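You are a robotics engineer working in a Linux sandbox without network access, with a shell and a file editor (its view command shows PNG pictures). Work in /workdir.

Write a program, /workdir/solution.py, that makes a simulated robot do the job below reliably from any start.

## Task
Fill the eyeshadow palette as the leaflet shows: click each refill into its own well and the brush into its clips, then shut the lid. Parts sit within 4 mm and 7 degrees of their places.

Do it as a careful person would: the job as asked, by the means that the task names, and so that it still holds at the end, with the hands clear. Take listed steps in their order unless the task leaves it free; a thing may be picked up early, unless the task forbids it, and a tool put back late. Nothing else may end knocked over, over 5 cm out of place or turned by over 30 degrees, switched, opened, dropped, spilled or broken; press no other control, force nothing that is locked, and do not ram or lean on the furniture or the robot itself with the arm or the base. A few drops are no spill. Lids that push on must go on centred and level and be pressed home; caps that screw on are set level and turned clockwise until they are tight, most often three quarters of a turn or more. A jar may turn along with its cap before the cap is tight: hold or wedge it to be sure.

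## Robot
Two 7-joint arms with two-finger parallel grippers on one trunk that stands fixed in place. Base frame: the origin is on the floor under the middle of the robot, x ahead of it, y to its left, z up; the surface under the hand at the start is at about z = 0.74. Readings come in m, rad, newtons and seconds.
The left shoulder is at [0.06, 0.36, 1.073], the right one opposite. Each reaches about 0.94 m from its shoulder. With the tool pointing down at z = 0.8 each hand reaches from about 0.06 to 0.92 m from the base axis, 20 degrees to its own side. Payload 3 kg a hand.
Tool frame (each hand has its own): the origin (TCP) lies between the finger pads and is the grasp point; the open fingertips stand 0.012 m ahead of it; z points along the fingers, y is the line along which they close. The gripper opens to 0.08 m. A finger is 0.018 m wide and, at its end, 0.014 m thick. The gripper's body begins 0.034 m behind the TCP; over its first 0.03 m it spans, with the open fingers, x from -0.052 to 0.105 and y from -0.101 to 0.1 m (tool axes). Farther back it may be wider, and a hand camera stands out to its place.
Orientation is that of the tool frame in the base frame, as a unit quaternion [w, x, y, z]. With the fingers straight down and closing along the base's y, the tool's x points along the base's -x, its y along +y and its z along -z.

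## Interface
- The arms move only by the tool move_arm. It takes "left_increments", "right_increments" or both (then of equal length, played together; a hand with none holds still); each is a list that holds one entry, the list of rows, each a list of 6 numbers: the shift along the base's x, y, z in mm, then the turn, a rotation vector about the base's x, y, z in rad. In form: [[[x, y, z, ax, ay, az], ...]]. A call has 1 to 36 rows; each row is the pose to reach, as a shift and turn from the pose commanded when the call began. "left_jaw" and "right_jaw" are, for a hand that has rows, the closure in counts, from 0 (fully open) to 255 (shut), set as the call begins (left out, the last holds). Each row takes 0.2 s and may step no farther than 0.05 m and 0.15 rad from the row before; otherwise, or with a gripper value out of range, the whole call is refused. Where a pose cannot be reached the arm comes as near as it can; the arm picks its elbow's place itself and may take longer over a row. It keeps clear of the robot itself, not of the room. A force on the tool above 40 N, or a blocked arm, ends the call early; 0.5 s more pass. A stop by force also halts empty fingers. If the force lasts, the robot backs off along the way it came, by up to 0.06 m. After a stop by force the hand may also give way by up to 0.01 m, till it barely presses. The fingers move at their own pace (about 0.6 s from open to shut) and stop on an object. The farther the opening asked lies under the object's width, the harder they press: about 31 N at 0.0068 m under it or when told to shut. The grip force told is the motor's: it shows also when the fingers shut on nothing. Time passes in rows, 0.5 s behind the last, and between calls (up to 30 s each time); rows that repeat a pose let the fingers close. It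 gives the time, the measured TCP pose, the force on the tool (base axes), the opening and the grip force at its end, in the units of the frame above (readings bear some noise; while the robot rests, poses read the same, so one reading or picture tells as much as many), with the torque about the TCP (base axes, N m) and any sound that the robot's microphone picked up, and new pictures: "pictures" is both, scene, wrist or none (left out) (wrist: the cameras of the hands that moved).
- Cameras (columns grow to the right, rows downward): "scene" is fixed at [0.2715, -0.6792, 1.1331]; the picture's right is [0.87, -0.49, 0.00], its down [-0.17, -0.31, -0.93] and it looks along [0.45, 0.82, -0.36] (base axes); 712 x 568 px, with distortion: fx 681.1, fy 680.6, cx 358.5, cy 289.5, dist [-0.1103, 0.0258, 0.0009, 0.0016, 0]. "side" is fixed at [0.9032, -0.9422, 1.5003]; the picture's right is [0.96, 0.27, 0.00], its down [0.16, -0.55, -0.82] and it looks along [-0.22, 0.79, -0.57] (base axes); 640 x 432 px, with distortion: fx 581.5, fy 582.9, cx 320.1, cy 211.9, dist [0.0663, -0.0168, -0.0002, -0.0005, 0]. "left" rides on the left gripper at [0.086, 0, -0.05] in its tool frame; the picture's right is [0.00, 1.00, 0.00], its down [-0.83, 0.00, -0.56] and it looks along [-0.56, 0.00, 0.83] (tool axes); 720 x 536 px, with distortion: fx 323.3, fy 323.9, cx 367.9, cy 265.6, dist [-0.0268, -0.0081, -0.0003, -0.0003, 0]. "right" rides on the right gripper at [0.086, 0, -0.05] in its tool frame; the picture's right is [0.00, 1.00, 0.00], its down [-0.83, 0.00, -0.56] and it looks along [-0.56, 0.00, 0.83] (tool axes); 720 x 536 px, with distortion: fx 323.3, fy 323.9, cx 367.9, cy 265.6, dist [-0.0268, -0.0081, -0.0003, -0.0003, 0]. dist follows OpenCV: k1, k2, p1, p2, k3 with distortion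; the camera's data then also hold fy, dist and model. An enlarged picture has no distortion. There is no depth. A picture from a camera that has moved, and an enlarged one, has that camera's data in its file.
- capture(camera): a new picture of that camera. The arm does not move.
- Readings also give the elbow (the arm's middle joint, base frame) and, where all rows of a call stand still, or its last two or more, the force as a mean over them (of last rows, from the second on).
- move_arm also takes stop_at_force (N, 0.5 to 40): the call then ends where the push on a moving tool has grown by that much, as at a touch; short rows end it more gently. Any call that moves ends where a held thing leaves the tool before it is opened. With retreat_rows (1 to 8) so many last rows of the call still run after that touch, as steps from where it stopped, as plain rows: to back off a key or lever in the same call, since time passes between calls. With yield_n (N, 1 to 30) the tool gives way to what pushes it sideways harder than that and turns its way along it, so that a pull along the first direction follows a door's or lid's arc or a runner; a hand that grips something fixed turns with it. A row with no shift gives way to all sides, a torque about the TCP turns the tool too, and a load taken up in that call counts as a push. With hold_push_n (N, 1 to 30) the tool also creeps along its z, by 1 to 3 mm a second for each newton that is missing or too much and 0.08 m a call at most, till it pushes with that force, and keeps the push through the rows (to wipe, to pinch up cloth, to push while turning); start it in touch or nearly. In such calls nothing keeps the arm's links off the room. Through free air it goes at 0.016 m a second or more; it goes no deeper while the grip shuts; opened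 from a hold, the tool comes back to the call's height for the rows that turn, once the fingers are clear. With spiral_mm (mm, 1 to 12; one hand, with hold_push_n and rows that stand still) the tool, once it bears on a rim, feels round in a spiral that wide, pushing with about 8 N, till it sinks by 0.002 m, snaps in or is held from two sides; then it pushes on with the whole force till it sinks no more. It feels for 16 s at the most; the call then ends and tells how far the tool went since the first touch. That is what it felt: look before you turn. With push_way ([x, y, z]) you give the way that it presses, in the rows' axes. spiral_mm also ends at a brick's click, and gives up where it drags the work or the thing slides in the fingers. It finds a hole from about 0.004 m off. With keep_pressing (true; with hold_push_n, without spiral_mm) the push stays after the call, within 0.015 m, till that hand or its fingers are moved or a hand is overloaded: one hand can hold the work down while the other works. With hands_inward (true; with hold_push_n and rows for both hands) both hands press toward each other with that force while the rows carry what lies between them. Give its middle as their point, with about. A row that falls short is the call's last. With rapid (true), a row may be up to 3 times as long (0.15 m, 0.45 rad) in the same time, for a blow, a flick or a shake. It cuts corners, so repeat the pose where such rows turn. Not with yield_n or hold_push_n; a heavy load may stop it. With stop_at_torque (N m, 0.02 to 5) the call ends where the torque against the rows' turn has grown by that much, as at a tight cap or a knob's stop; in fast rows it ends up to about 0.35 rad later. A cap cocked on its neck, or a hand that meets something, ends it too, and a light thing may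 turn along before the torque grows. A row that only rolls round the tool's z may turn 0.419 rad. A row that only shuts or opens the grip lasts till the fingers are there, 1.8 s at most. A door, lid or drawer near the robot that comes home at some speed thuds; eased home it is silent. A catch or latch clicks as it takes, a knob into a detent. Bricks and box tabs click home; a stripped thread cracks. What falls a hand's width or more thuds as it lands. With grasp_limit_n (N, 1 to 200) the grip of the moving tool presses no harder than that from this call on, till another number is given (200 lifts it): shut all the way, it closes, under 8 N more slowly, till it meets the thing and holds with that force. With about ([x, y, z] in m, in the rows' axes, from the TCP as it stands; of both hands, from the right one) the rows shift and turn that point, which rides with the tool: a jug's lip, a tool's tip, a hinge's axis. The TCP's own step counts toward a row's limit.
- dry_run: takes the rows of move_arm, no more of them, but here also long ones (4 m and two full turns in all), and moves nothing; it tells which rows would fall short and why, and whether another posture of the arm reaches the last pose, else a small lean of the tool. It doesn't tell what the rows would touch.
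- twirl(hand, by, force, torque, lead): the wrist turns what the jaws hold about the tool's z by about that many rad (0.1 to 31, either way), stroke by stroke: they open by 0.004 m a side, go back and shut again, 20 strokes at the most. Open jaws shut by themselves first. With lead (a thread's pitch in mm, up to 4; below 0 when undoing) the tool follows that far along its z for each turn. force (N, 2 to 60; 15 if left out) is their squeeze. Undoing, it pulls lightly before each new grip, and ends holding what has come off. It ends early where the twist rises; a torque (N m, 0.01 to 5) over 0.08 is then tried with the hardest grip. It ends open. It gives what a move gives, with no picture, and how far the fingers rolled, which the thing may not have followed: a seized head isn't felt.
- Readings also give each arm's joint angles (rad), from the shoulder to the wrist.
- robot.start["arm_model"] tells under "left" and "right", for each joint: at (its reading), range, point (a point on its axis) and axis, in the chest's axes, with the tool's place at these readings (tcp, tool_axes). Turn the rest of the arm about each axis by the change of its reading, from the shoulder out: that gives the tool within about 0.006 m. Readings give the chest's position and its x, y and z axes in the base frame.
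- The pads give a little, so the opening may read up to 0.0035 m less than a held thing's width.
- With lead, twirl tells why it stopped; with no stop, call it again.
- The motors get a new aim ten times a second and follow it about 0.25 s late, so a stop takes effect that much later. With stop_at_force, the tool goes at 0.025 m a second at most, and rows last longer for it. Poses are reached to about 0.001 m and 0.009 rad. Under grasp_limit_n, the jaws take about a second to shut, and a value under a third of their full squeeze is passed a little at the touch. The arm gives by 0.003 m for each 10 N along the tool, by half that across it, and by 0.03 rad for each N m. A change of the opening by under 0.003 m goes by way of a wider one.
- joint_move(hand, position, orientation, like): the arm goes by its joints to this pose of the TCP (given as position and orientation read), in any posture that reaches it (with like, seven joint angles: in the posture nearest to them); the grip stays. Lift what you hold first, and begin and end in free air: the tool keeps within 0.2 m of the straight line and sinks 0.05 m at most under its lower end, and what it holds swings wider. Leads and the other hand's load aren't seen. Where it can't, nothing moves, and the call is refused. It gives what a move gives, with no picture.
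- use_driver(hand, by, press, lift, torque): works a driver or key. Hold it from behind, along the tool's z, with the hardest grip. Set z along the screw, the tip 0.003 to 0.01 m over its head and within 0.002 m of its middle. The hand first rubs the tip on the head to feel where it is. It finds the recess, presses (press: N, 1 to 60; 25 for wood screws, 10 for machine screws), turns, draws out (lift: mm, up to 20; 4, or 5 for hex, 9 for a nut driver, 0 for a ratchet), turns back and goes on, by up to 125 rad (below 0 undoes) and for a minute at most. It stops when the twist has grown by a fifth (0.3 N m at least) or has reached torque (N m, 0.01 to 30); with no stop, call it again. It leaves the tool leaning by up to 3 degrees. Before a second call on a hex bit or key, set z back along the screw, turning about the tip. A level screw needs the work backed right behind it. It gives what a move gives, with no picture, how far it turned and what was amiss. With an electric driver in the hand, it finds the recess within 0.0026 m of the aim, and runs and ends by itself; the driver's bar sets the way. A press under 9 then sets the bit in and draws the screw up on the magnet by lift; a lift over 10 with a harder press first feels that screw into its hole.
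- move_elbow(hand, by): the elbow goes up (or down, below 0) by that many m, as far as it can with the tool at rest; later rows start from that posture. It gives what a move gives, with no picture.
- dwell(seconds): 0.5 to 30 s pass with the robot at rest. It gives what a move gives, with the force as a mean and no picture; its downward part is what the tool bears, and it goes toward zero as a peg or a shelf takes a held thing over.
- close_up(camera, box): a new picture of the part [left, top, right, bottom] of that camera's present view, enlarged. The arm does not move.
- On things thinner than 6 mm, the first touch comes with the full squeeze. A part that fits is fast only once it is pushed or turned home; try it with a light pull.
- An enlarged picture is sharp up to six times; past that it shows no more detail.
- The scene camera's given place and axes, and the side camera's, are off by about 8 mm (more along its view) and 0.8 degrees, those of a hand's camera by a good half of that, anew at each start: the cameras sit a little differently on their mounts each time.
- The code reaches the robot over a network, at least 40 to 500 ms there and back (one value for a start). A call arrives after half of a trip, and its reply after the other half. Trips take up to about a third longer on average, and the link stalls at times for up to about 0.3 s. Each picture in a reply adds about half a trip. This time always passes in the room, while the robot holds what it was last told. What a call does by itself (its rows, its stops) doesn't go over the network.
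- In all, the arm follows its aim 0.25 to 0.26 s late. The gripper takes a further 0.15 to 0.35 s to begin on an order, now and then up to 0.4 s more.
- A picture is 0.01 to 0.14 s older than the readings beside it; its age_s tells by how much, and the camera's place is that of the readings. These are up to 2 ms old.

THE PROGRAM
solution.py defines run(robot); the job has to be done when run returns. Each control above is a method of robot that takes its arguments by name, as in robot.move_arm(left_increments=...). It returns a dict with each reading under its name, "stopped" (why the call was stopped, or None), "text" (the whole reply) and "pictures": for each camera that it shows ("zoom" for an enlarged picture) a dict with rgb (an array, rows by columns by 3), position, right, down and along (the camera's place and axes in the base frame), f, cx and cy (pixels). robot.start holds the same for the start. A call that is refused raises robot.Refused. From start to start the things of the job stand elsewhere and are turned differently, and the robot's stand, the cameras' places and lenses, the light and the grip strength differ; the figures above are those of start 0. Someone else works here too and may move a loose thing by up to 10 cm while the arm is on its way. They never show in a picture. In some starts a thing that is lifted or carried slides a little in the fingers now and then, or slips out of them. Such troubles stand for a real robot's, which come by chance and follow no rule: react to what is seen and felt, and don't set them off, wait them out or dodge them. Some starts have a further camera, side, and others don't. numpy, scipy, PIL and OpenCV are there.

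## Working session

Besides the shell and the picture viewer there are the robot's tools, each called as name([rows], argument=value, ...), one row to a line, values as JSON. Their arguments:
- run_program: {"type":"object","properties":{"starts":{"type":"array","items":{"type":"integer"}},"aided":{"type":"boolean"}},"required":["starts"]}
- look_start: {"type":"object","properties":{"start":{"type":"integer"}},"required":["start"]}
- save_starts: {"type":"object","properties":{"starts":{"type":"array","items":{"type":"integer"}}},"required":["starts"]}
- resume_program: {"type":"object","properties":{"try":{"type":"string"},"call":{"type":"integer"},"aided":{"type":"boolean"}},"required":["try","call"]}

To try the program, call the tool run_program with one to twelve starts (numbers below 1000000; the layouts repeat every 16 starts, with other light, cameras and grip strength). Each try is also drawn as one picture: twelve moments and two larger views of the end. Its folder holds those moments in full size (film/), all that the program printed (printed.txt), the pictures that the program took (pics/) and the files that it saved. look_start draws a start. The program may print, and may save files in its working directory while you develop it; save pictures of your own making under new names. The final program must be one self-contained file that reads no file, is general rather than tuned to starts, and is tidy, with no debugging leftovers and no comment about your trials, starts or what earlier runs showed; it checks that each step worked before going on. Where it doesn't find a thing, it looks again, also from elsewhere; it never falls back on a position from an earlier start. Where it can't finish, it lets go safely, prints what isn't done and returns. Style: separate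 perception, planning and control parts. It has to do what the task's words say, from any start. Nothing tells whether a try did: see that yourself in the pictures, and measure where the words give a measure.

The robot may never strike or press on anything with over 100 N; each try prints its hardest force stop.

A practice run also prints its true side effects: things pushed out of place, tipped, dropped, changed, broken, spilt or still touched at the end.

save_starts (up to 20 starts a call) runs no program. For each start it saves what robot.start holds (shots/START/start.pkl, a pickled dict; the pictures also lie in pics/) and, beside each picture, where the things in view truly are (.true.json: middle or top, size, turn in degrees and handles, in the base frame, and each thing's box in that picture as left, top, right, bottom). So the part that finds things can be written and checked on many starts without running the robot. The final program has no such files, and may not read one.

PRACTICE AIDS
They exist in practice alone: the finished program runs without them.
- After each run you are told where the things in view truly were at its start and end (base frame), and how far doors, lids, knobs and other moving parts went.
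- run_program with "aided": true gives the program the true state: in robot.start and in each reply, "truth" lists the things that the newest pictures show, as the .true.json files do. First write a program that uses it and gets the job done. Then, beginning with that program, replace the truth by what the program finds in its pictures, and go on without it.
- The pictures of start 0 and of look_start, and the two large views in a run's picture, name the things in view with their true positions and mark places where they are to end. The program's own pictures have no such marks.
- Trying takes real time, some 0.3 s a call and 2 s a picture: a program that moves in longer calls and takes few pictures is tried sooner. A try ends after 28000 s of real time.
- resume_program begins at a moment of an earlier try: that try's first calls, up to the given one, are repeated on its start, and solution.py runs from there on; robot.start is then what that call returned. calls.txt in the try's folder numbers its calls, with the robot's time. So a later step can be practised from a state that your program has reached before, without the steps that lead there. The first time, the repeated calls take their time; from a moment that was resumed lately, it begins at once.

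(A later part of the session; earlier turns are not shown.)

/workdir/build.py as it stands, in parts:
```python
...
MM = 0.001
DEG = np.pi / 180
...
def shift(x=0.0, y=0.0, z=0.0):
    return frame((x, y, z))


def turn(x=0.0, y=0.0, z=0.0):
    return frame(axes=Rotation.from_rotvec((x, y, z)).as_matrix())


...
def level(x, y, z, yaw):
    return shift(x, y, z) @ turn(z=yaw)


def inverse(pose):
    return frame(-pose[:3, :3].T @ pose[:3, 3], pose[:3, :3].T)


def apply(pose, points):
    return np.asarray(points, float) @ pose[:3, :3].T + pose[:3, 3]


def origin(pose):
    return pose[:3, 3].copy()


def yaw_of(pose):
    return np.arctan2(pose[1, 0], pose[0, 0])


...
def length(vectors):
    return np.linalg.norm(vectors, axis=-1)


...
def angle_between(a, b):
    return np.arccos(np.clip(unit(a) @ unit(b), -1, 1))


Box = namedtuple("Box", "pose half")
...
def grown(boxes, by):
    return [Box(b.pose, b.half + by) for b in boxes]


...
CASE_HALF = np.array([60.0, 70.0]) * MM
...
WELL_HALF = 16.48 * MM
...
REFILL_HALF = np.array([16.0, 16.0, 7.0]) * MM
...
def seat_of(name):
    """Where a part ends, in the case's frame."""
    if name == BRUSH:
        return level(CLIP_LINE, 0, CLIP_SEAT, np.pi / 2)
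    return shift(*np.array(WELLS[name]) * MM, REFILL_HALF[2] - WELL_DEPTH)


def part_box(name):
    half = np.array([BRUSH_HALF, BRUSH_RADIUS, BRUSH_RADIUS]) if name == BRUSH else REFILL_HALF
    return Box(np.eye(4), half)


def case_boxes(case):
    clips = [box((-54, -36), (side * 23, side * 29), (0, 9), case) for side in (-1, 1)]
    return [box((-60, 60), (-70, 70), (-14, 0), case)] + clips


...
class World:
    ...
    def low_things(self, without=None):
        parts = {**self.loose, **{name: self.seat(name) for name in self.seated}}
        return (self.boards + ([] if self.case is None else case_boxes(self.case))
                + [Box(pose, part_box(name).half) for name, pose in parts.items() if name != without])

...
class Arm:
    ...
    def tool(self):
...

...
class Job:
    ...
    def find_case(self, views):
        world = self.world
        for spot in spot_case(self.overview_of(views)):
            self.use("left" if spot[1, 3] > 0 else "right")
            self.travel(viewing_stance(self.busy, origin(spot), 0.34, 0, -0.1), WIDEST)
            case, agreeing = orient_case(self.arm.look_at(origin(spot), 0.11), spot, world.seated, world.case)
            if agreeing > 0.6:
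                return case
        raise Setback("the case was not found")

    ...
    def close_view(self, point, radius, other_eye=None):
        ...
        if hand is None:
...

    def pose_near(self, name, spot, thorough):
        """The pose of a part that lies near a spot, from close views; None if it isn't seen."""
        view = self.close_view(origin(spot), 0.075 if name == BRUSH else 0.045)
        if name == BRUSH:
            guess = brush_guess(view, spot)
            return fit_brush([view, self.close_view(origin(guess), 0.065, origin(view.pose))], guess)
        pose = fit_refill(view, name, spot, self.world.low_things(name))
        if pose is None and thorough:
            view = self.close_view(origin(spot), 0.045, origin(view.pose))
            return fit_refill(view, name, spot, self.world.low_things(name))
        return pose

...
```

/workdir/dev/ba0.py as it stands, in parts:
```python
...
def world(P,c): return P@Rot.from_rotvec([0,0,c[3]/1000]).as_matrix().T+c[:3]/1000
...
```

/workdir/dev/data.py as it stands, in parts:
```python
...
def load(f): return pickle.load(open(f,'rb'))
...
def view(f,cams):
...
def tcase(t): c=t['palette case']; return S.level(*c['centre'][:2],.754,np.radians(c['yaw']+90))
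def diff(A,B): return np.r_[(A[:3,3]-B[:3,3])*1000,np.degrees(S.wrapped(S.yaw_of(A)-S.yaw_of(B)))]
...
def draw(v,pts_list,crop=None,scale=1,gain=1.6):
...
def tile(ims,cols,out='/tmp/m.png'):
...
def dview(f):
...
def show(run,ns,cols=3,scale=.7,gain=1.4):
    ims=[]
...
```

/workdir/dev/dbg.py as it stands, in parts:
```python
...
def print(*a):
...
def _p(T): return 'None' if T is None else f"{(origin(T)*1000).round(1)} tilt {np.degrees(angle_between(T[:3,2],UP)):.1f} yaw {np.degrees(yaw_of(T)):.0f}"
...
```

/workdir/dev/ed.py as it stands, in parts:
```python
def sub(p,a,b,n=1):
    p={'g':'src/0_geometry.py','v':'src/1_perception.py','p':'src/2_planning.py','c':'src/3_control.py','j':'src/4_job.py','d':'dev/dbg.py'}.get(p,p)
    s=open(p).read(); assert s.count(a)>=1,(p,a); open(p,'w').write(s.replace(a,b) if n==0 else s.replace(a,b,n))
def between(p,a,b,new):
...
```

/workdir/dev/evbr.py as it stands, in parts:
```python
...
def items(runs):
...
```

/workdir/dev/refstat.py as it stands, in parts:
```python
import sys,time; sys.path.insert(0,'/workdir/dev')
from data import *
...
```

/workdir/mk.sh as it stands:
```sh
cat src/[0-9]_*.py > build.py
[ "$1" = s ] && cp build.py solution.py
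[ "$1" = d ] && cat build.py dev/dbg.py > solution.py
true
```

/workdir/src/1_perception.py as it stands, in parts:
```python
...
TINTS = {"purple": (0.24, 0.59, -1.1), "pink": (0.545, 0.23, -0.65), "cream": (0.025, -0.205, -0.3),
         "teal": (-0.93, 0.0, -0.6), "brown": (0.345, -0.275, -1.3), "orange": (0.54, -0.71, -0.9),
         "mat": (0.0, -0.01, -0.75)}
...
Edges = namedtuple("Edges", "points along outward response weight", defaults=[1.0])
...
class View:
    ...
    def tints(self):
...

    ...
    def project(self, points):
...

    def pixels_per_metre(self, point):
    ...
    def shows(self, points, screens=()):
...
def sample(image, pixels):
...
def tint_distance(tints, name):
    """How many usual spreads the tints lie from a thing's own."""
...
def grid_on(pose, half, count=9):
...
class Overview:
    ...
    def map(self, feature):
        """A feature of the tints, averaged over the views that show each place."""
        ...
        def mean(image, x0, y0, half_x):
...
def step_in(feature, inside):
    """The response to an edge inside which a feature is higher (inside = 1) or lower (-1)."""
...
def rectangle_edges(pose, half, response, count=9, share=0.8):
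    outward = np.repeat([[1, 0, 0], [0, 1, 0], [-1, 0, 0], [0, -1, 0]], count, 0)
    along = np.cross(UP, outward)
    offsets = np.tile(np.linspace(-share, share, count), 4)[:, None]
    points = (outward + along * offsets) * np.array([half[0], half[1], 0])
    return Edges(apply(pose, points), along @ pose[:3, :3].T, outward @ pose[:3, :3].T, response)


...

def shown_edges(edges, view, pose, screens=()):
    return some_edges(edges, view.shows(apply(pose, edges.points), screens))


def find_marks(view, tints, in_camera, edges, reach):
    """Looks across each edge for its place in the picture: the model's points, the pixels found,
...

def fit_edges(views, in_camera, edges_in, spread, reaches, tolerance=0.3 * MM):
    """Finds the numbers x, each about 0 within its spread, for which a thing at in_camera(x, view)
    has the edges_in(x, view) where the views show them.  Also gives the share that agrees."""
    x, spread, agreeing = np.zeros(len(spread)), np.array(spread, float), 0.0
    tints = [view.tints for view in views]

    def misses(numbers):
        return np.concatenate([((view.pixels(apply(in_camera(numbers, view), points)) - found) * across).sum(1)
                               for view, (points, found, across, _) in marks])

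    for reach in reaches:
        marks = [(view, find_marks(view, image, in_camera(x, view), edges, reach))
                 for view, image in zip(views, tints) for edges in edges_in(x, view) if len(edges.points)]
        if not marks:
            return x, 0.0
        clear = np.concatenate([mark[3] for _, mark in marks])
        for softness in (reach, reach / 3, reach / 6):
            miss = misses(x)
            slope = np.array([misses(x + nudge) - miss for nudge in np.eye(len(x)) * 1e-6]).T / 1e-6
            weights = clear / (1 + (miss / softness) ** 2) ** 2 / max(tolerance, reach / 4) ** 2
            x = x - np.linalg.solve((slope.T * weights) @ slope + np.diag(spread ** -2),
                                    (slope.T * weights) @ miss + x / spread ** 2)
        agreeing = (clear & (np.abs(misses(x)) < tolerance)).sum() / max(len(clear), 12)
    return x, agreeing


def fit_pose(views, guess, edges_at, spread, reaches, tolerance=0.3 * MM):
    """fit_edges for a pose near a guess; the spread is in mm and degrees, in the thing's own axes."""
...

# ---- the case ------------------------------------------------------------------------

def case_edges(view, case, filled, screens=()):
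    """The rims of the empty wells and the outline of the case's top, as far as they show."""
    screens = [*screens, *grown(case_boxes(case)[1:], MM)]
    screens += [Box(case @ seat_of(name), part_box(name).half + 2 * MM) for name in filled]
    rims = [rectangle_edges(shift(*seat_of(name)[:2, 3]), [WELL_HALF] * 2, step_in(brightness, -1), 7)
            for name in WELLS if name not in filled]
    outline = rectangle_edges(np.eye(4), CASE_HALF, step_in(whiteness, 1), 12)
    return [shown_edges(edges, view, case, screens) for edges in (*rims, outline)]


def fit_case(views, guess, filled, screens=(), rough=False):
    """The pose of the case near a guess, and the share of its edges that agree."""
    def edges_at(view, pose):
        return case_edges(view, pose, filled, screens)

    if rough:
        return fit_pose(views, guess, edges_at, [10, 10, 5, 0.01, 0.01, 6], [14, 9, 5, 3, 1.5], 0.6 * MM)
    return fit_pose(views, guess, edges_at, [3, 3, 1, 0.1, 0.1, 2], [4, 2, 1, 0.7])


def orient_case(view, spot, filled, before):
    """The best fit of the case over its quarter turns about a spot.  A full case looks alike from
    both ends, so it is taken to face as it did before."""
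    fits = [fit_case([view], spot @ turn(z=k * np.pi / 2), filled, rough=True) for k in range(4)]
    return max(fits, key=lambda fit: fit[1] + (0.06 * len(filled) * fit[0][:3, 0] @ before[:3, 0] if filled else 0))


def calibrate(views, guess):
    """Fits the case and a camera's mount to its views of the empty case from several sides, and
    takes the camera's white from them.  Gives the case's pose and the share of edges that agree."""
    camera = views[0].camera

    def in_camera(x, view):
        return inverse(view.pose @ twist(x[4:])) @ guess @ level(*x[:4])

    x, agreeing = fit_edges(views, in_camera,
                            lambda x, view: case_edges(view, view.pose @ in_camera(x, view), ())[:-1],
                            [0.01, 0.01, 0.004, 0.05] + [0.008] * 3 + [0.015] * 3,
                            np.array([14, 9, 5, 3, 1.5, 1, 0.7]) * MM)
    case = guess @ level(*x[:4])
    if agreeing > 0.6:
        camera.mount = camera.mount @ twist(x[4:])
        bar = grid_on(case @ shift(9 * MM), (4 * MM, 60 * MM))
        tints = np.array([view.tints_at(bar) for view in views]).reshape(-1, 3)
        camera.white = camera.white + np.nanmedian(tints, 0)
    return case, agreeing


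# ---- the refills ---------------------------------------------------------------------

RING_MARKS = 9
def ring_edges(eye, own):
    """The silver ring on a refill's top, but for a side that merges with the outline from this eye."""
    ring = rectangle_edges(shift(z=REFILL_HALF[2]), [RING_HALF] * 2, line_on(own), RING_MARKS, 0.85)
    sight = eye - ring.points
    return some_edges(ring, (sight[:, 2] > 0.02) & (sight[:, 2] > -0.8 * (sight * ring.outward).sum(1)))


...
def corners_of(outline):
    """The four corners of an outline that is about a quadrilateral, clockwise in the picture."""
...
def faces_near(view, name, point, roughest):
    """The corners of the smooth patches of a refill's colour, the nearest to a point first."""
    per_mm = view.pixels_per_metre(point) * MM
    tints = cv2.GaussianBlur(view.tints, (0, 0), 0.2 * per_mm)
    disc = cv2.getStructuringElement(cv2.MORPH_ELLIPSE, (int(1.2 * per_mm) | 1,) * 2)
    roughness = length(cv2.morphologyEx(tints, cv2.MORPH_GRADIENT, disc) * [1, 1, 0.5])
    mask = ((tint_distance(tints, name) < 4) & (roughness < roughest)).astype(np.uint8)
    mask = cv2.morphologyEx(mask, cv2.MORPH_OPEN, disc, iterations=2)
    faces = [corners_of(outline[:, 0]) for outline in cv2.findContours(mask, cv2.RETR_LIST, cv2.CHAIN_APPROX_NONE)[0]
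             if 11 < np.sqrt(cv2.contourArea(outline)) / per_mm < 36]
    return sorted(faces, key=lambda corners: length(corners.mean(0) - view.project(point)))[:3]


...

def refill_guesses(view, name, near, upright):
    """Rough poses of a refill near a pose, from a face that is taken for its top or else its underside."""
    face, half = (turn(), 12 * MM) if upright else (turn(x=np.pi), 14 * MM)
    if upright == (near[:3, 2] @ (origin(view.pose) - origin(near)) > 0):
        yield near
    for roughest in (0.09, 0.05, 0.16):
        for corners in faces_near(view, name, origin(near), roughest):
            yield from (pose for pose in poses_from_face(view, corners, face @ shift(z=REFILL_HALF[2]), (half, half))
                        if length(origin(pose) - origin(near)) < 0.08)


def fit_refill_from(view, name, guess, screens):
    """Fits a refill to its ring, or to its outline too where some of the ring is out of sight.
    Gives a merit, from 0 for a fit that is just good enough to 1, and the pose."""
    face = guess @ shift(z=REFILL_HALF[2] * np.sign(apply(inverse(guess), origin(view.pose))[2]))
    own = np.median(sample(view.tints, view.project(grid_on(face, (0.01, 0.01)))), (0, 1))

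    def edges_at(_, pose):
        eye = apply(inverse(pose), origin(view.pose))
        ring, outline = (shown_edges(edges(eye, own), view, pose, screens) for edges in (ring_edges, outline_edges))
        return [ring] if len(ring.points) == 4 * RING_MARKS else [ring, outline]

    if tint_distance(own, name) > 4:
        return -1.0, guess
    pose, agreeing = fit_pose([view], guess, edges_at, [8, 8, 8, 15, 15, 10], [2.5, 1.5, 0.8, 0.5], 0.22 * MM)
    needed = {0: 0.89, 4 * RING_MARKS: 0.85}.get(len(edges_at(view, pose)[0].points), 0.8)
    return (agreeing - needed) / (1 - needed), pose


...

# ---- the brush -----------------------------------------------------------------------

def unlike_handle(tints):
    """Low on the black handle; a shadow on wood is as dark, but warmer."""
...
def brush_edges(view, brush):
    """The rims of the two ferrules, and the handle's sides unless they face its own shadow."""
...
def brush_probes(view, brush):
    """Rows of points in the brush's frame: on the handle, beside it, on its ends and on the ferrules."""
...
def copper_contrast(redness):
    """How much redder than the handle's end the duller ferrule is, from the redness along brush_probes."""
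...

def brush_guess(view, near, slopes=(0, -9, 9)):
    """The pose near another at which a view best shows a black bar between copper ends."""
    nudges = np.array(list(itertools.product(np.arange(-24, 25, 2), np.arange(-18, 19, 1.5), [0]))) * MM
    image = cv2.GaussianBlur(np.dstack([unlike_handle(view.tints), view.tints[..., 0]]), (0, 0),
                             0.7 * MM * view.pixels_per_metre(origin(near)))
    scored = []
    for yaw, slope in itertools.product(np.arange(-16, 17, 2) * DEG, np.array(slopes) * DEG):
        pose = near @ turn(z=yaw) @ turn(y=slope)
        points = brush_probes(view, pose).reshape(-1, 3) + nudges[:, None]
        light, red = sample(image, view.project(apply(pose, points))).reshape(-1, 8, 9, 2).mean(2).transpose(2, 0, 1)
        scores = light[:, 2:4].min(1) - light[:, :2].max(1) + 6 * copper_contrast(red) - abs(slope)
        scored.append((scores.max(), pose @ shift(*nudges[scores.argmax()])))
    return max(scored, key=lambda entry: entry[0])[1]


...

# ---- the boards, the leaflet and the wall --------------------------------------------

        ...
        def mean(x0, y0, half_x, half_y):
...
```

```bash
cd /workdir; python3 - <<'E'
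import sys; sys.path.insert(0,'/workdir/dev'); from ed import *
s=open('src/1_perception.py').read()
# move the case section behind the refills
a=s.index('# ---- the case ---'); b=s.index('# ---- the refills ---'); c=s.index('# ---- the brush ---')
s=s[:a]+s[b:c]+s[a:b]+s[c:]
open('src/1_perception.py','w').write(s)
sub('v',"""def shown_edges(edges, view, pose, screens=()):
""","""def placed_edges(pose, edges):
    axes = pose[:3, :3].T
    return edges._replace(points=apply(pose, edges.points), along=edges.along @ axes, outward=edges.outward @ axes)


def shown_edges(edges, view, pose, screens=()):
""")
sub('v',"""    return Edges(apply(pose, points), along @ pose[:3, :3].T, outward @ pose[:3, :3].T, response)
""","""    return placed_edges(pose, Edges(points, along, outward, response))
""")
sub('v',"""def fit_edges(views,""","""def count_found(view, pose, edges):
    \"\"\"How many points of the edges a view shows just where they should be.\"\"\"
    if not len(edges.points):
        return 0
    points, found, across, clear = find_marks(view, view.tints, inverse(view.pose) @ pose, edges, MM)
    return (clear & (np.abs(((view.project(apply(pose, points)) - found) * across).sum(1)) < 0.23 * MM)).sum()


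def fit_edges(views,""")
sub('v',"(sight[:, 2] > 0.02) &","(sight[:, 2] > 0.01) &")
between('v','def fit_refill_from(','# ---- the case ---','''def face_tint(view, pose):
    """The tint of a refill's top or underside, whichever a view shows."""
    face = pose @ shift(z=REFILL_HALF[2] * np.sign(apply(inverse(pose), origin(view.pose))[2]))
    return np.median(sample(view.tints, view.project(grid_on(face, (0.01, 0.01)))), (0, 1))


def fit_refill_from(view, name, guess, screens):
    """Fits a refill to its ring, or to its outline too where some of the ring is out of sight.
    Gives the share of both that is found, and the pose."""
    own = face_tint(view, guess)

    def ring_and_outline(pose):
        eye = apply(inverse(pose), origin(view.pose))
        return [shown_edges(edges(eye, own), view, pose, screens) for edges in (ring_edges, outline_edges)]

    def edges_at(_, pose):
        ring, outline = ring_and_outline(pose)
        return [ring] if len(ring.points) == 4 * RING_MARKS else [ring, outline]

    if tint_distance(own, name) > 4:
        return 0.0, guess
    pose, _ = fit_pose([view], guess, edges_at, [8, 8, 8, 15, 15, 10], [2.5, 1.5, 0.8, 0.5], 0.22 * MM)
    found, shown = np.array([1, 0.6]) @ [(count_found(view, pose, edges), len(edges.points)) for edges in ring_and_outline(pose)]
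    return found / max(shown, 8), pose


def fit_refill(view, name, near, screens=()):
    """The pose of a refill that lies near a pose, however it is turned; None if it isn't seen.  Less
    evidence will do where it was expected.  An outline without a ring counts only if no ring is seen."""
    def best_fit(ring_shown):
        best = 0.0, None
        for guess in refill_guesses(view, name, near, ring_shown):
            share, pose = fit_refill_from(view, name, guess, screens)
            expected = length(origin(pose) - origin(near)) < 3 * MM and angle_between(pose[:3, 2], near[:3, 2]) < 4 * DEG
            if ring_shown == faces(view, pose) and share + 0.1 * expected > best[0]:
                best = share + 0.1 * expected, pose
            if best[0] > 0.95:
                break
        return best

    merit, pose = best_fit(True)
    if merit > 0.6:
        return pose if merit > 0.76 else None
    merit, pose = best_fit(False)
    return pose if merit > 0.88 else None


''')
sub('v',"""def refill_guesses(view, name, near, upright):
    \"\"\"Rough poses of a refill near a pose, from a face that is taken for its top or else its underside.\"\"\"
    face, half = (turn(), 12 * MM) if upright else (turn(x=np.pi), 14 * MM)
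    if upright == (near[:3, 2] @ (origin(view.pose) - origin(near)) > 0):
""","""def faces(view, pose):
    \"\"\"Whether a refill turns its top toward a view.\"\"\"
    return apply(inverse(pose), origin(view.pose))[2] > REFILL_HALF[2]


def refill_guesses(view, name, near, ring_shown):
    \"\"\"Rough poses of a refill near a pose, from a face that is taken for its top or else its underside.\"\"\"
    face, half = (turn(), 12 * MM) if ring_shown else (turn(x=np.pi), 14 * MM)
    if ring_shown == faces(view, near):
""")
sub('v',"""    faces = [corners_of(outline[:, 0]) for outline in cv2.findContours(mask, cv2.RETR_LIST, cv2.CHAIN_APPROX_NONE)[0]
             if 11 < np.sqrt(cv2.contourArea(outline)) / per_mm < 36]
    return sorted(faces, key""","""    patches = [corners_of(outline[:, 0]) for outline in cv2.findContours(mask, cv2.RETR_LIST, cv2.CHAIN_APPROX_NONE)[0]
               if 11 < np.sqrt(cv2.contourArea(outline)) / per_mm < 36]
    return sorted(patches, key""")
between('v','def case_edges(','def fit_case(','''def seated_ring(view, case, name):
    """The ring of a refill in its well; it isn't found there on a refill of another colour."""
    seat = seat_of(name)
    own = face_tint(view, case @ seat)
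    eye = apply(inverse(case @ seat), origin(view.pose))
    return placed_edges(seat, ring_edges(eye, own if tint_distance(own, name) < 4 else np.array(TINTS[name], np.float32)))


def case_edges(view, case, filled, screens=()):
    """The rings of the seated refills, the rims of the empty wells and the outline of the case's top,
    as far as they show."""
    rings = [shown_edges(seated_ring(view, case, name), view, case, screens) for name in WELLS if name in filled]
    screens = [*screens, *grown(case_boxes(case)[1:], MM)]
    screens += [Box(case @ seat_of(name), part_box(name).half + 2 * MM) for name in filled]
    rims = [rectangle_edges(shift(*seat_of(name)[:2, 3]), [WELL_HALF] * 2, step_in(brightness, -1), 7)
            for name in WELLS if name not in filled]
    outline = rectangle_edges(np.eye(4), CASE_HALF, step_in(whiteness, 1), 12)
    return rings + [shown_edges(edges, view, case, screens) for edges in (*rims, outline)]


''')
between('v','def orient_case(','def calibrate(','''def orient_case(view, spot, filled):
    """The best fit of the case over its quarter turns about a spot."""
    fits = [fit_case([view], spot @ turn(z=k * np.pi / 2), filled, rough=True) for k in range(4)]
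    return max(fits, key=lambda fit: fit[1])


''')
sub('j',"spot, world.seated, world.case)","spot, world.seated)")
E
sh mk.sh; cat > dev/evref2.py <<'E'
import sys,time; sys.path.insert(0,'/workdir/dev')
from data import *
from multiprocessing import Pool
cv2.setNumThreads(1)
def one(it):
    f,name,near,t,kind=it; v,w,d=dview(f); c=np.array(t['centre'])
    p=S.fit_refill(v,name,near,w.low_things(name))
    if p is None: return f[14:-4],name,kind,None,t['tilt']
    return f[14:-4],name,kind,np.r_[(S.origin(p)-c)*1000,np.degrees(S.angle_between(p[:3,2],S.UP))-t['tilt']],t['tilt']
if __name__=='__main__':
    s=load('/tmp/refset.pkl')[::int(sys.argv[1])]
    with Pool(2) as P: r=P.map(one,s,4)
    for x in r:
        if x[3] is None or S.length(x[3][:3])>3.6 or abs(x[3][3])>3.3: print(*x[:3],None if x[3] is None else x[3].round(1),x[4])
    for k in('held','known','new'):
        a=np.array([x[3] for x in r if x[2]==k and x[3] is not None]); print(k,len(a),np.median(a,0),a.std(0))
E
cat > dev/evcase.py <<'E'
"fit_case in the aim views"
import sys,time; sys.path.insert(0,'/workdir/dev')
from data import *
for run in sorted(glob.glob(f'/workdir/runs/{sys.argv[1]}*')):
    out=[]
    for f in sorted(glob.glob(run+'/v*.pkl')):
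        d=load(f)
        if not d['held'] or d['pic'].get('dist') is not None: continue
        v,w,d=dview(f); name=d['held'][0]; pose=v.tool@d['held'][1]
        if S.length(S.origin(pose)-S.origin(w.seat(name)))>.04: continue
        T=tcase(d['truth']); c,ag=S.fit_case([v],T@S.level(.001,-.0015,0,.005),w.seated,[S.Box(pose,S.part_box(name).half+.002)])
        m=S.inverse(T)@c; out.append((name,d['hand'],np.r_[m[:3,3]*1000,np.degrees(S.yaw_of(m)),ag]))
    print(run[14:])
    for n in S.PARTS:
        a=np.array([o[2] for o in out if o[0]==n])
        if len(a): print(f'  {n:7}',{o[1][0] for o in out if o[0]==n},len(a),a.mean(0)[:4].round(1),'range',np.ptp(a,axis=0)[:4].round(1),'agree',a[:,4].min().round(2))
E
export OMP_NUM_THREADS=1 OPENBLAS_NUM_THREADS=1; time python3 dev/evref2.py 1; python3 dev/evcase.py 017
```

```text
013_start21/v214 orange known None 0
014_start22/v167 brown known [ 0.7 -0.6  0.2  3.3] 0
015_start24/v220 brown known [ 0.8  2.  -0.1  3.5] 0
017_start31/v174 brown known [-0.7  0.7  0.2  3.4] 0
held 245 [ 0.124  0.077 -0.433  0.197] [0.595 0.653 0.661 0.666]
known 192 [ 0.262  0.02  -0.429  0.22 ] [0.666 0.738 0.762 0.611]
new 126 [ 0.523  0.168 -1.36   0.248] [0.747 0.84  0.896 0.358]
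017_start18
  purple  {'l'} 2 [ 0.1  0.7 -0.   0.2] range [0.3 0.1 0.  0. ] agree 1.0
  pink    {'l'} 4 [0.3 0.6 0.2 0.2] range [0.3 0.2 0.1 0. ] agree 0.88
  cream   {'l'} 4 [-0.1 -0.3  0.2 -0.1] range [0.2 0.3 0.2 0.2] agree 0.88
  teal    {'r'} 2 [ 0.2 -0.7 -0.7 -0.2] range [0.  0.2 0.1 0.2] agree 0.78
  brown   {'l'} 2 [-0.  -0.1  0.3  0.1] range [0.  0.1 0.2 0.1] agree 0.88
  orange  {'l'} 3 [ 0.1 -0.2  0.3 -0.1] range [0.3 0.4 0.3 0. ] agree 0.83
  brush   {'r', 'l'} 6 [ 0.2 -0.5  0.1 -0.1] range [0.6 0.7 0.8 0.2] agree 0.9
017_start19
  purple  {'l'} 6 [0.3 0.  0.2 0.2] range [0.3 0.4 0.2 0.1] agree 0.92
  pink    {'r'} 7 [ 0.2 -1.1 -1.8  0.1] range [0.3 0.5 0.2 0.1] agree 0.82
  cream   {'l'} 4 [ 0.4 -0.3  0.6 -0.1] range [0.3 0.1 0.2 0. ] agree 0.88
  teal    {'l'} 2 [ 0.1 -0.4  0.3  0.6] range [0.2 0.1 0.1 0.3] agree 0.85
  brown   {'l'} 3 [ 0.5 -0.4  0.5  0.4] range [0.1 0.1 0.2 0.3] agree 0.75
  orange  {'l'} 4 [ 0.4 -0.4  0.8  0.4] range [0.3 0.2 0.2 0.1] agree 0.92
  brush   {'l'} 4 [-0.3  0.2  0.8 -0. ] range [0.3 0.2 0.3 0.2] agree 0.92
017_start20
  purple  {'l'} 2 [-0.8 -0.6  0.1 -0. ] range [0.  0.  0.1 0. ] agree 0.99
  pink    {'l'} 2 [-0.7 -0.5  0.2 -0.1] range [0.1 0.2 0.1 0. ] agree 0.87
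  cream   {'l'} 2 [-0.9 -0.6  0.5 -0.2] range [0.3 0.  0.3 0.2] agree 0.85
  teal    {'r'} 2 [-0.4  0.5 -1.3 -0.1] range [0.3 0.1 0.1 0.1] agree 0.85
  brown   {'l'} 2 [-0.7 -0.3  0.3 -0.1] range [0.1 0.1 0.2 0. ] agree 0.78
  orange  {'l'} 2 [-0.7 -0.3  0.3 -0.1] range [0.  0.1 0.  0. ] agree 0.92
  brush   {'r'} 2 [-0.2  0.1 -0.8 -0.1] range [0.  0.  0.1 0. ] agree 0.94
017_start29
  purple  {'l'} 2 [ 1.   0.1  0.3 -0.4] range [0.2 0.1 0.1 0. ] agree 0.96
  pink    {'l'} 2 [ 0.7  0.1  0.4 -0.4] range [0.2 0.1 0.3 0.1] agree 0.87
  cream   {'l'} 3 [ 0.1 -0.   0.7 -0.5] range [0.3 0.2 0.2 0.2] agree 0.82
  teal    {'r'} 2 [-0.2 -0.6 -1.7 -0.4] range [0.1 0.3 0.1 0.1] agree 0.85
  brown   {'l'} 2 [ 0.9 -0.6  0.5 -0.5] range [0.3 0.  0.1 0. ] agree 0.97
  orange  {'r', 'l'} 5 [-0.3 -0.1 -0.6 -0.4] range [1.4 0.6 2.  0.2] agree 0.94
  brush   {'r'} 4 [-0.  -0.3 -1.1 -0.5] range [0.8 0.1 0.4 0.1] agree 0.79
017_start30
  purple  {'l'} 2 [ 0.6 -0.3 -0.2 -0.4] range [0.1 0.1 0.  0. ] agree 1.0
  pink    {'r'} 2 [-0.4 -0.2 -0.5 -0.5] range [0.1 0.2 0.1 0.1] agree 0.89
  cream   {'l'} 2 [ 0.5 -0.5  0.1 -0.5] range [0.1 0.  0.1 0.1] agree 0.8
  teal    {'r'} 4 [-0.8 -0.1 -0.8 -0.4] range [0.2 0.3 0.2 0.1] agree 0.85
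  brown   {'l'} 4 [ 0.6 -0.4  0.1 -0.4] range [0.2 0.2 0.1 0.1] agree 0.9
  orange  {'l'} 3 [ 0.5 -0.3  0.2 -0.5] range [0.4 0.1 0.1 0. ] agree 0.92
  brush   {'l'} 2 [ 0.6 -0.3  0.3 -0.4] range [0.  0.1 0.2 0.1] agree 0.84
017_start31
  purple  {'l'} 2 [-0.5  1.   0.2 -0.4] range [0.2 0.5 0.1 0. ] agree 0.96
  pink    {'r'} 3 [-0.1  0.3 -1.  -0.4] range [0.2 0.2 0.1 0.1] agree 0.89
  cream   {'r'} 3 [-0.2  0.  -0.8 -0.4] range [0.3 0.  0.3 0.4] agree 0.86
  teal    {'l'} 4 [-0.8  0.9  0.2 -0.4] range [0.2 0.4 0.2 0.1] agree 0.88
  brown   {'l'} 4 [-0.6  0.6  0.5 -0.3] range [0.1 0.2 0.2 0. ] agree 0.9
  orange  {'l'} 5 [-0.3  0.6  0.8 -0.5] range [0.4 0.2 0.2 0.1] agree 0.78
  brush   {'r'} 3 [ 0.3  0.1 -0.7 -0.4] range [0.2 0.2 0.3 0. ] agree 0.79
real	0m22.643s
user	0m43.209s
sys	0m1.096s
```

```bash
cd /workdir; cat > /tmp/d.py <<'E'
import sys; sys.path.insert(0,'/workdir/dev')
from data import *
print([(x[0][14:],x[1],x[3]['tilt']) for x in load('/tmp/refset.pkl') if x[3]['tilt']>40])
# orient_case with filled wells
for f in ['017_start31/v276','017_start31/v278','017_start19/v398','017_start19/v400','017_start29/v193','017_start20/v155','017_start20/v174','017_start18/v255']:
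    try: v,w,d=dview(f'runs/{f}.pkl')
    except FileNotFoundError: continue
    T=tcase(d['truth'])
    if d['pic'].get('dist') is not None or S.length(v.project(S.origin(T))-[360,268])>60: print(f,'other'); continue
    sp=T@S.level(.004,-.005,0,np.pi+.04)
    print(f,len(w.seated),[round(S.fit_case([v],sp@S.turn(z=k*np.pi/2),w.seated,rough=True)[1],2) for k in range(4)],diff(S.orient_case(v,sp,w.seated)[0],T))
ims=[]
vs=[dview(f'runs/017_start31/v{n}.pkl') for n in(260,262)]; w=vs[0][1]; near=S.level(.716,.041,.761,np.radians(-162))
g=S.brush_guess(vs[0][0],near); print(S._p(g) if 0 else diff(g,near))
v29=dview('runs/017_start29/v300.pkl'); print(v29[2]['truth']['brush'])
for views,nr in(([v[0] for v in vs],g),([v29[0]],v29[0].tool@v29[2]['held'][1])):
  for sl in (None,[0],[-9,9]):
    guess=nr if sl is None else S.brush_guess(views[0],nr,sl)
    p,ag=S.fit_pose(views,guess,S.brush_edges,[5,5,7,.01,8,4] if len(views)>1 else [4,3,1,.01,3,3],[6,4,2.5,1.5,1][len(views)==1:],.0008)
    red=np.array([S.sample(v.tints,v.project(S.apply(p,S.brush_probes(v,p)))) for v in views])
    print(ag,S.copper_contrast(red[...,0].mean(2)),diff(p,nr))
    if sl is None:
      for v in views:
        pts=[]
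        for e in S.brush_edges(v,p):
            if not len(e.points): continue
            _,found,_,clear=S.find_marks(v,v.tints,S.inverse(v.pose)@p,e,.001); pts+=[(S.apply(p,e.points),(0,255,0)),(found[clear],(0,0,255)),(found[~clear],(255,0,0))]
        ims.append(draw(v,pts,None,.75,1.4))
tile(ims,3)
E
python3 /tmp/d.py
```

```text
[]
017_start31/v276 other
017_start31/v278 other
017_start19/v398 6 [np.float64(0.18), np.float64(0.1), np.float64(0.83), np.float64(0.12)] [ 0.118  0.238  0.923 -0.119]
017_start19/v400 other
017_start29/v193 other
017_start20/v155 4 [np.float64(0.24), np.float64(0.18), np.float64(0.88), np.float64(0.17)] [ 0.274  0.924 -0.061  0.028]
017_start20/v174 4 [np.float64(0.24), np.float64(0.17), np.float64(0.91), np.float64(0.16)] [ 0.283  0.766 -0.04   0.008]
[-0.413  1.442  0.    -2.   ]
{'name': 'eyeshadow brush', 'centre': [0.687, 0.008, 0.786], 'size': [0.116, 0.011, 0.011], 'yaw': 174.0, 'tilt': 54, 'foot_top_z': [0.778, 0.794]}
1.0 [0.15  0.186] [ 0.125 -0.741 -1.012  1.519]
0.47368421052631576 [-0.019 -0.086] [-0.809 17.16  -4.097 -7.079]
0.47368421052631576 [-0.007 -0.01 ] [ 2.19  17.255 -6.345 -6.069]
0.7916666666666666 [0.036] [ 0.883  0.899  0.328 -0.185]
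0.6875 [-0.023] [-4.797 -7.239  0.764 -9.852]
0.6428571428571429 [-0.003] [-9.107 -7.962  2.65  -2.183]
```

View /tmp/m.png

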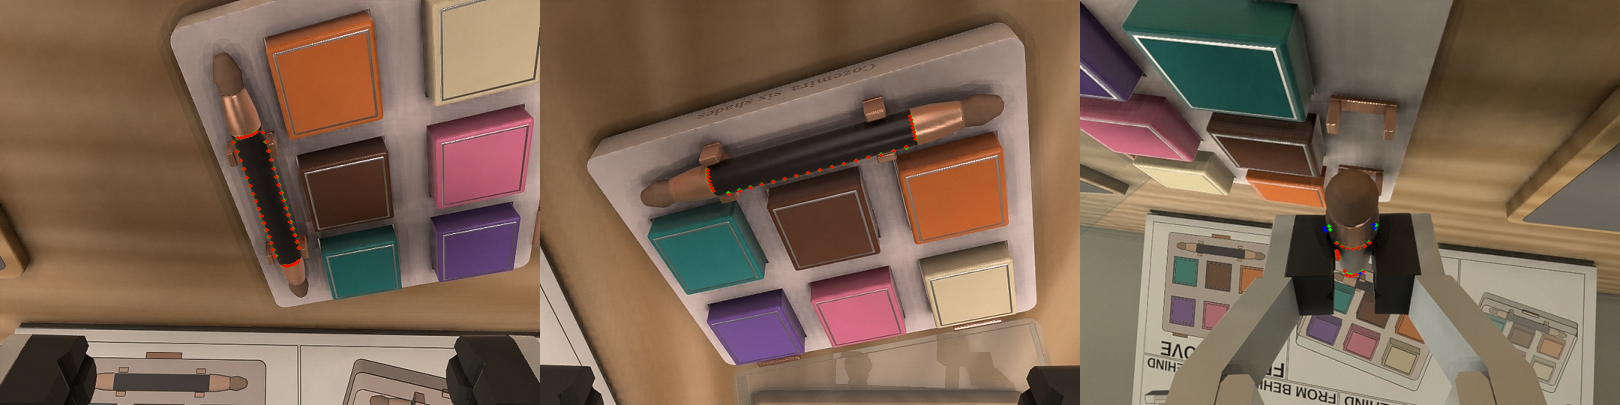

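```bash
cd /workdir; cat > dev/moved.py <<'E'
"when did non-part things move (from truth in dumps)"
import sys; sys.path.insert(0,'/workdir/dev')
from data import *
for run in sorted(glob.glob(f'/workdir/runs/{sys.argv[1]}*')):
    last={}
    for f in sorted(glob.glob(run+'/v*.pkl')):
        d=load(f)
        for n,t in d['truth'].items():
            c=np.array(t['centre'])
            if n in last and S.length(c-last[n][0])>.0025 and (n not in S.PARTS or len(sys.argv)>2 and not(d['held'] and d['held'][0]==n)): print(run[14:],last[n][1],f[-7:-4],n,last[n][0],c,t['yaw'],t['tilt'])
            last[n]=c,f[-7:-4]
E
python3 dev/moved.py 017; python3 - <<'E'
import sys; sys.path.insert(0,'/workdir/dev')
from data import *
for n in (272,289,302,309,315,320):
    d=load(f'runs/017_start19/v{n}.pkl'); print(n,d['hand'],d['reading']['left_joint angles'],d['reading']['left_position'])
d=load('runs/017_start19/v060.pkl'); print({k:(v['centre'],v['yaw']) for k,v in d['truth'].items()})
for b in d['world']['boards']: print(S.origin(b[0]),np.degrees(S.yaw_of(b[0])),b[1])
import pickle
st=pickle.load(open(glob.glob('shots/*/start.pkl')[0],'rb')); print([j['range'] for j in st['arm_model']['left']['joints']] if 'joints' in st['arm_model']['left'] else st['arm_model']['left'])
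E
```

```text
272 left [0.476, 0.457, -0.166, 2.218, 0.106, 0.454, 0.218] [0.5875, 0.1996, 0.8112]
289 left [0.225, 1.112, 0.258, 1.086, -0.281, 0.97, 0.639] [0.773, 0.0719, 0.7853]
302 left [-0.08, 1.117, 0.744, 1.166, -0.649, 1.182, -2.264] [0.7471, 0.0789, 0.8327]
309 left [-0.017, 0.925, 0.716, 1.407, -0.75, 1.086, 1.963] [0.7012, 0.0253, 0.8707]
315 left [0.213, 0.984, 0.258, 1.323, -0.279, 0.862, -2.555] [0.7394, 0.0696, 0.7879]
320 left [0.199, 0.969, 0.278, 1.199, -0.194, 1.087, -2.445] [0.7449, 0.0749, 0.8365]Traceback (most recent call last):
  File "/workdir/dev/moved.py", line 10, in <module>
    if n in last and S.length(c-last[n][0])>.0025 and (n not in S.PARTS or len(sys.argv)>2 and not(d['held'] and d['held'][0]==n)): print(run[14:],last[n][1],f[-7:-4],n,last[n][0],c,t['yaw'],t['tilt'])
                                                                                                                                                                                      ~^^^^^^^
KeyError: 'yaw'
Traceback (most recent call last):
  File "<stdin>", line 5, in <module>
KeyError: 'yaw'
```

```bash
cd /workdir; sed -i "s/t\['yaw'\],t\['tilt'\])/t.get('yaw'),t.get('tilt'))/" dev/moved.py; python3 dev/moved.py 017; python3 - <<'E'
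import sys; sys.path.insert(0,'/workdir/dev')
from data import *
d=load('runs/017_start19/v060.pkl'); print({k:(v['centre'],v.get('yaw')) for k,v in d['truth'].items()})
for b in d['world']['boards']: print(S.origin(b[0]),np.degrees(S.yaw_of(b[0])).round(),b[1])
st=pickle.load(open(glob.glob('shots/*/start.pkl')[0],'rb')); print(str(st['arm_model']['left'])[:1200])
E
sed -n 278,288p runs/017_start19/calls.txt
```

```text
017_start18 097 113 palette lid [0.637 0.212 0.797] [0.612 0.184 0.817] None None
017_start18 126 137 palette lid [0.612 0.184 0.817] [0.637 0.212 0.797] None None
017_start18 254 256 pearl knob [0.86  0.013 1.418] [0.92  0.063 1.418] -90.0 0
017_start19 185 202 refill board [0.673 0.405 0.744] [0.655 0.406 0.744] -90.0 0
017_start19 272 289 palette lid [0.711 0.154 0.797] [0.673 0.155 0.817] None None
017_start19 345 356 palette lid [0.673 0.155 0.817] [0.71  0.154 0.798] None None
{'palette case': ([0.603, 0.156, 0.751], -91.0), 'cream': ([0.568, 0.272, 0.747], 159.0), 'pink': ([0.826, -0.161, 0.747], -101.0), 'purple': ([0.657, 0.537, 0.747], -17.0), 'orange': ([0.657, 0.28, 0.747], -116.0), 'brown': ([0.913, 0.4, 0.747], -93.0), 'teal': ([0.664, -0.057, 0.756], -88.0), 'brush': ([0.73, 0.074, 0.745], 178.0), 'palette lid': ([0.711, 0.154, 0.797], None), 'refill board': ([0.673, 0.405, 0.744], -90.0), 'palette leaflet': ([0.914, 0.144, 0.873], -90.0), 'brush board': ([0.661, -0.044, 0.75], -99.0)}
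[0.673 0.404 0.744] 90.0 [0.1   0.075 0.005]
[ 0.661 -0.046  0.744] 81.0 [0.1   0.075 0.005]
[ 0.619 -0.068  0.754] 81.0 [0.004 0.012 0.005]
[ 0.628 -0.012  0.754] 81.0 [0.004 0.012 0.005]
{'at': [0.08517, 0.08011, 0.07557, 2.18515, -0.00785, 0.87633, 0.16616], 'range': [[-2.86234, 2.86234], [-1.72788, 1.72788], [-2.86234, 2.86234], [0.10472, 3.03687], [-2.86234, 2.86234], [-0.57596, 3.12414], [-3.64774, 2.07694]], 'point': [[0.06, 0.36, 0.0], [0.06, 0.36, 0.0], [0.0852, 0.3578, 0.315], [0.1664, 0.3447, 0.3084], [0.5096, 0.288, 0.1261], [0.5096, 0.288, 0.1261], [0.5964, 0.2735, 0.0191]], 'axis': [[0.0, 0.0, -1.0], [0.0851, 0.9964, 0.0], [-0.0798, 0.0068, -0.9968], [0.1599, 0.9871, -0.006], [-0.758, 0.1267, 0.6399], [0.1648, 0.9863, 0.0], [-0.0001, 0.0, 1.0]], 'slides': [False, False, False, False, False, False, False], 'tcp': [0.5964, 0.2734, -0.0809], 'tool_axes': [[-1.0, -0.0005, -0.0001], [-0.0005, 1.0, 0.0], [0.0001, 0.0, -1.0]]}
278 661.6 s move_arm
279 665.4 s move_arm
280 667.8 s move_arm
281 671.7 s move_arm
282 673.8 s move_arm
283 676.4 s move_arm
284 679.9 s move_arm
285 684.3 s move_arm
286 690.2 s joint_move
287 695.5 s move_arm
288 698.8 s move_arm
```

```bash
cd /workdir; python3 - <<'E'
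import sys; sys.path.insert(0,'/workdir/dev'); from ed import *
between('v','def brush_guess(','# ---- the boards','''def brush_guesses(view, near):
    """A pose, and then the few different ones near it at which a view best shows a black bar between copper ends."""
    yield near
    nudges = np.array(list(itertools.product(np.arange(-24, 25, 2), np.arange(-18, 19, 1.5), [0]))) * MM
    image = cv2.GaussianBlur(np.dstack([unlike_handle(view.tints), view.tints[..., 0]]), (0, 0),
                             0.7 * MM * view.pixels_per_metre(origin(near)))
    scored = []
    for yaw, slope in itertools.product(np.arange(-16, 17, 2) * DEG, np.array([0, -9, 9]) * DEG):
        pose = near @ turn(z=yaw) @ turn(y=slope)
        points = brush_probes(view, pose).reshape(-1, 3) + nudges[:, None]
        light, red = sample(image, view.project(apply(pose, points))).reshape(-1, 8, 9, 2).transpose(3, 0, 1, 2)
        contrast = np.percentile(light[:, 2:4].min(1) - light[:, :2].max(1), 35, axis=1)
        scores = contrast + 6 * np.minimum(copper_contrast(red.mean(2)), 0.25) - abs(slope)
        scored += [(scores[k], pose @ shift(*nudges[k])) for k in np.argsort(-scores)[:30]]
    for _ in range(4):
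        _, guess = max(scored, key=lambda entry: entry[0])
        yield guess
        scored = [(score - 10 * (length(origin(pose) - origin(guess)) < 6 * MM and abs(pose[2, 0] - guess[2, 0]) < 0.05), pose)
                  for score, pose in scored]


def fit_brush(views, near):
    """The pose of the brush near another; None if it isn't seen.  A single view tells little of its
    height, which is then taken to be about that of `near`."""
    spread = [5, 5, 7, 0.01, 8, 4] if len(views) > 1 else [4, 3, 1, 0.01, 3, 3]
    best = 0.7, None
    for guess in itertools.chain.from_iterable(brush_guesses(view, near) for view in views):
        pose, agreeing = fit_pose(views, guess, brush_edges, spread, [6, 4, 2.5, 1.5, 1][len(views) == 1:], 0.8 * MM)
        red = np.array([sample(view.tints, view.project(apply(pose, brush_probes(view, pose)))) for view in views])
        if agreeing > best[0] and copper_contrast(red[..., 0].mean(2)).max() > 0.12:
            best = agreeing, pose
        if best[0] > 0.9:
            break
    return best[1]


''')
sub('j',"""            guess = brush_guess(view, spot)
            return fit_brush([view, self.close_view(origin(guess), 0.065, origin(view.pose))], guess)
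""","""            return fit_brush([view, self.close_view(origin(spot), 0.075, origin(view.pose))], spot)
""")
E
sh mk.sh; sed -i 's/^if __name__==.__main__.:$/if __name__=="__main__":/' dev/evbr.py; time python3 dev/evbr.py 015 017 | cut -c1-200
```

```text
start21/v051 - 0.17 ok ok ok [-0.1 -0.1  0.   1.8 -2.8]
start21/v200 - 0.13 ok ok [-0.4  1.2  0.1  0.  -3.3] ok
start21/v209 H 0.11 ok ok ok None
start22/v205 H 0.1 ok ok None [ 1.5  0.2 -0.2 -0.7 -2.5]
start24/v042 - 0.16 ok ok [ 1.3 -2.3  2.4 -4.4 -4. ] ok
start24/v289 H 0.1 ok ok ok None
start24/v291 H 0.1 ok ok ok None
start25/v208 - 0.13 ok ok [-0.5 -3.3 -0.   0.4 -0.6] ok
start25/v217 H 0.11 ok ok [-0.1 -8.6  0.1  0.6 -4.6] [ 0.1 -8.8  0.1  0.4 -5.4]
start18/v234 H 0.11 ok ok [-2.8 13.7  0.5 -7.9 -5.7] None
start18/v271 H 0.11 ok ok None [ 9.1 14.   0.8  7.2 -2.9]
start18/v308 H 0.1 ok ok ok None
start19/v049 - 0.17 ok ok [-1.1  2.7  0.2  1.5 -2.1] [-1.1  2.8  0.3  1.6 -2.2]
start19/v356 - 0.12 ok ok [-0.   0.9 -0.  -0.9 -3.2] ok
start29/v049 - 0.22 [ 0.6 -0.9 -0.3 -4.3 -0.5] [ 0.7 -0.9 -0.3 -4.2 -0.3] [ 0.7 -1.1 -0.1 -4.5 -0.7] [ 0.7 -1.1 -0.1 -4.5 -0.8]
start29/v051 - 0.16 [ 1.9 -0.1 -0.3 -4.3  0.2] [ 2.4  0.   0.  -4.5  0.4] [ 2.5  0.   0.1 -4.5  0.3] [ 2.4 -0.  -0.  -4.4  0.2]
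start29/v292 - 0.13 [ 1.  -0.6 -0.4 -4.1 -0.2] [ 1.9 -0.6 -0.  -4.3 -0.1] [ 1.7 -0.6 -0.1 -4.3 -0.2] [ 1.8 -0.6 -0.  -4.3 -0.4]
start29/v300 H 0.11 None None None None
start29/v309 - 0.16 ok [ 0.2  0.8  0.1 -2.8  2.8] ok [ 0.3  2.5  2.   7.1 -5.9]
start29/v322 H 0.1 ok ok [ 8.1 12.2  0.1  0.5  0.9] None
start29/v324 H 0.1 ok ok [-3.3  0.   0.4  1.6 -0.6] None
start30/v216 - 0.17 ok ok [ 0.1 -0.  -0.2  2.4  2.3] ok
start30/v229 H 0.1 ok ok ok None
start31/v044 - 0.16 ok ok [-0.3 -0.5 -1.   3.9 -2.5] ok
start31/v248 H 0.1 ok ok [ -0.4 -17.5  -1.6   9.   -9.4] ok
466 [ 0.109  0.006 -0.036 -0.126 -0.083] [0.95  1.562 0.253 1.226 0.932]
real	1m0.832s
user	1m0.530s
sys	0m0.448s
```

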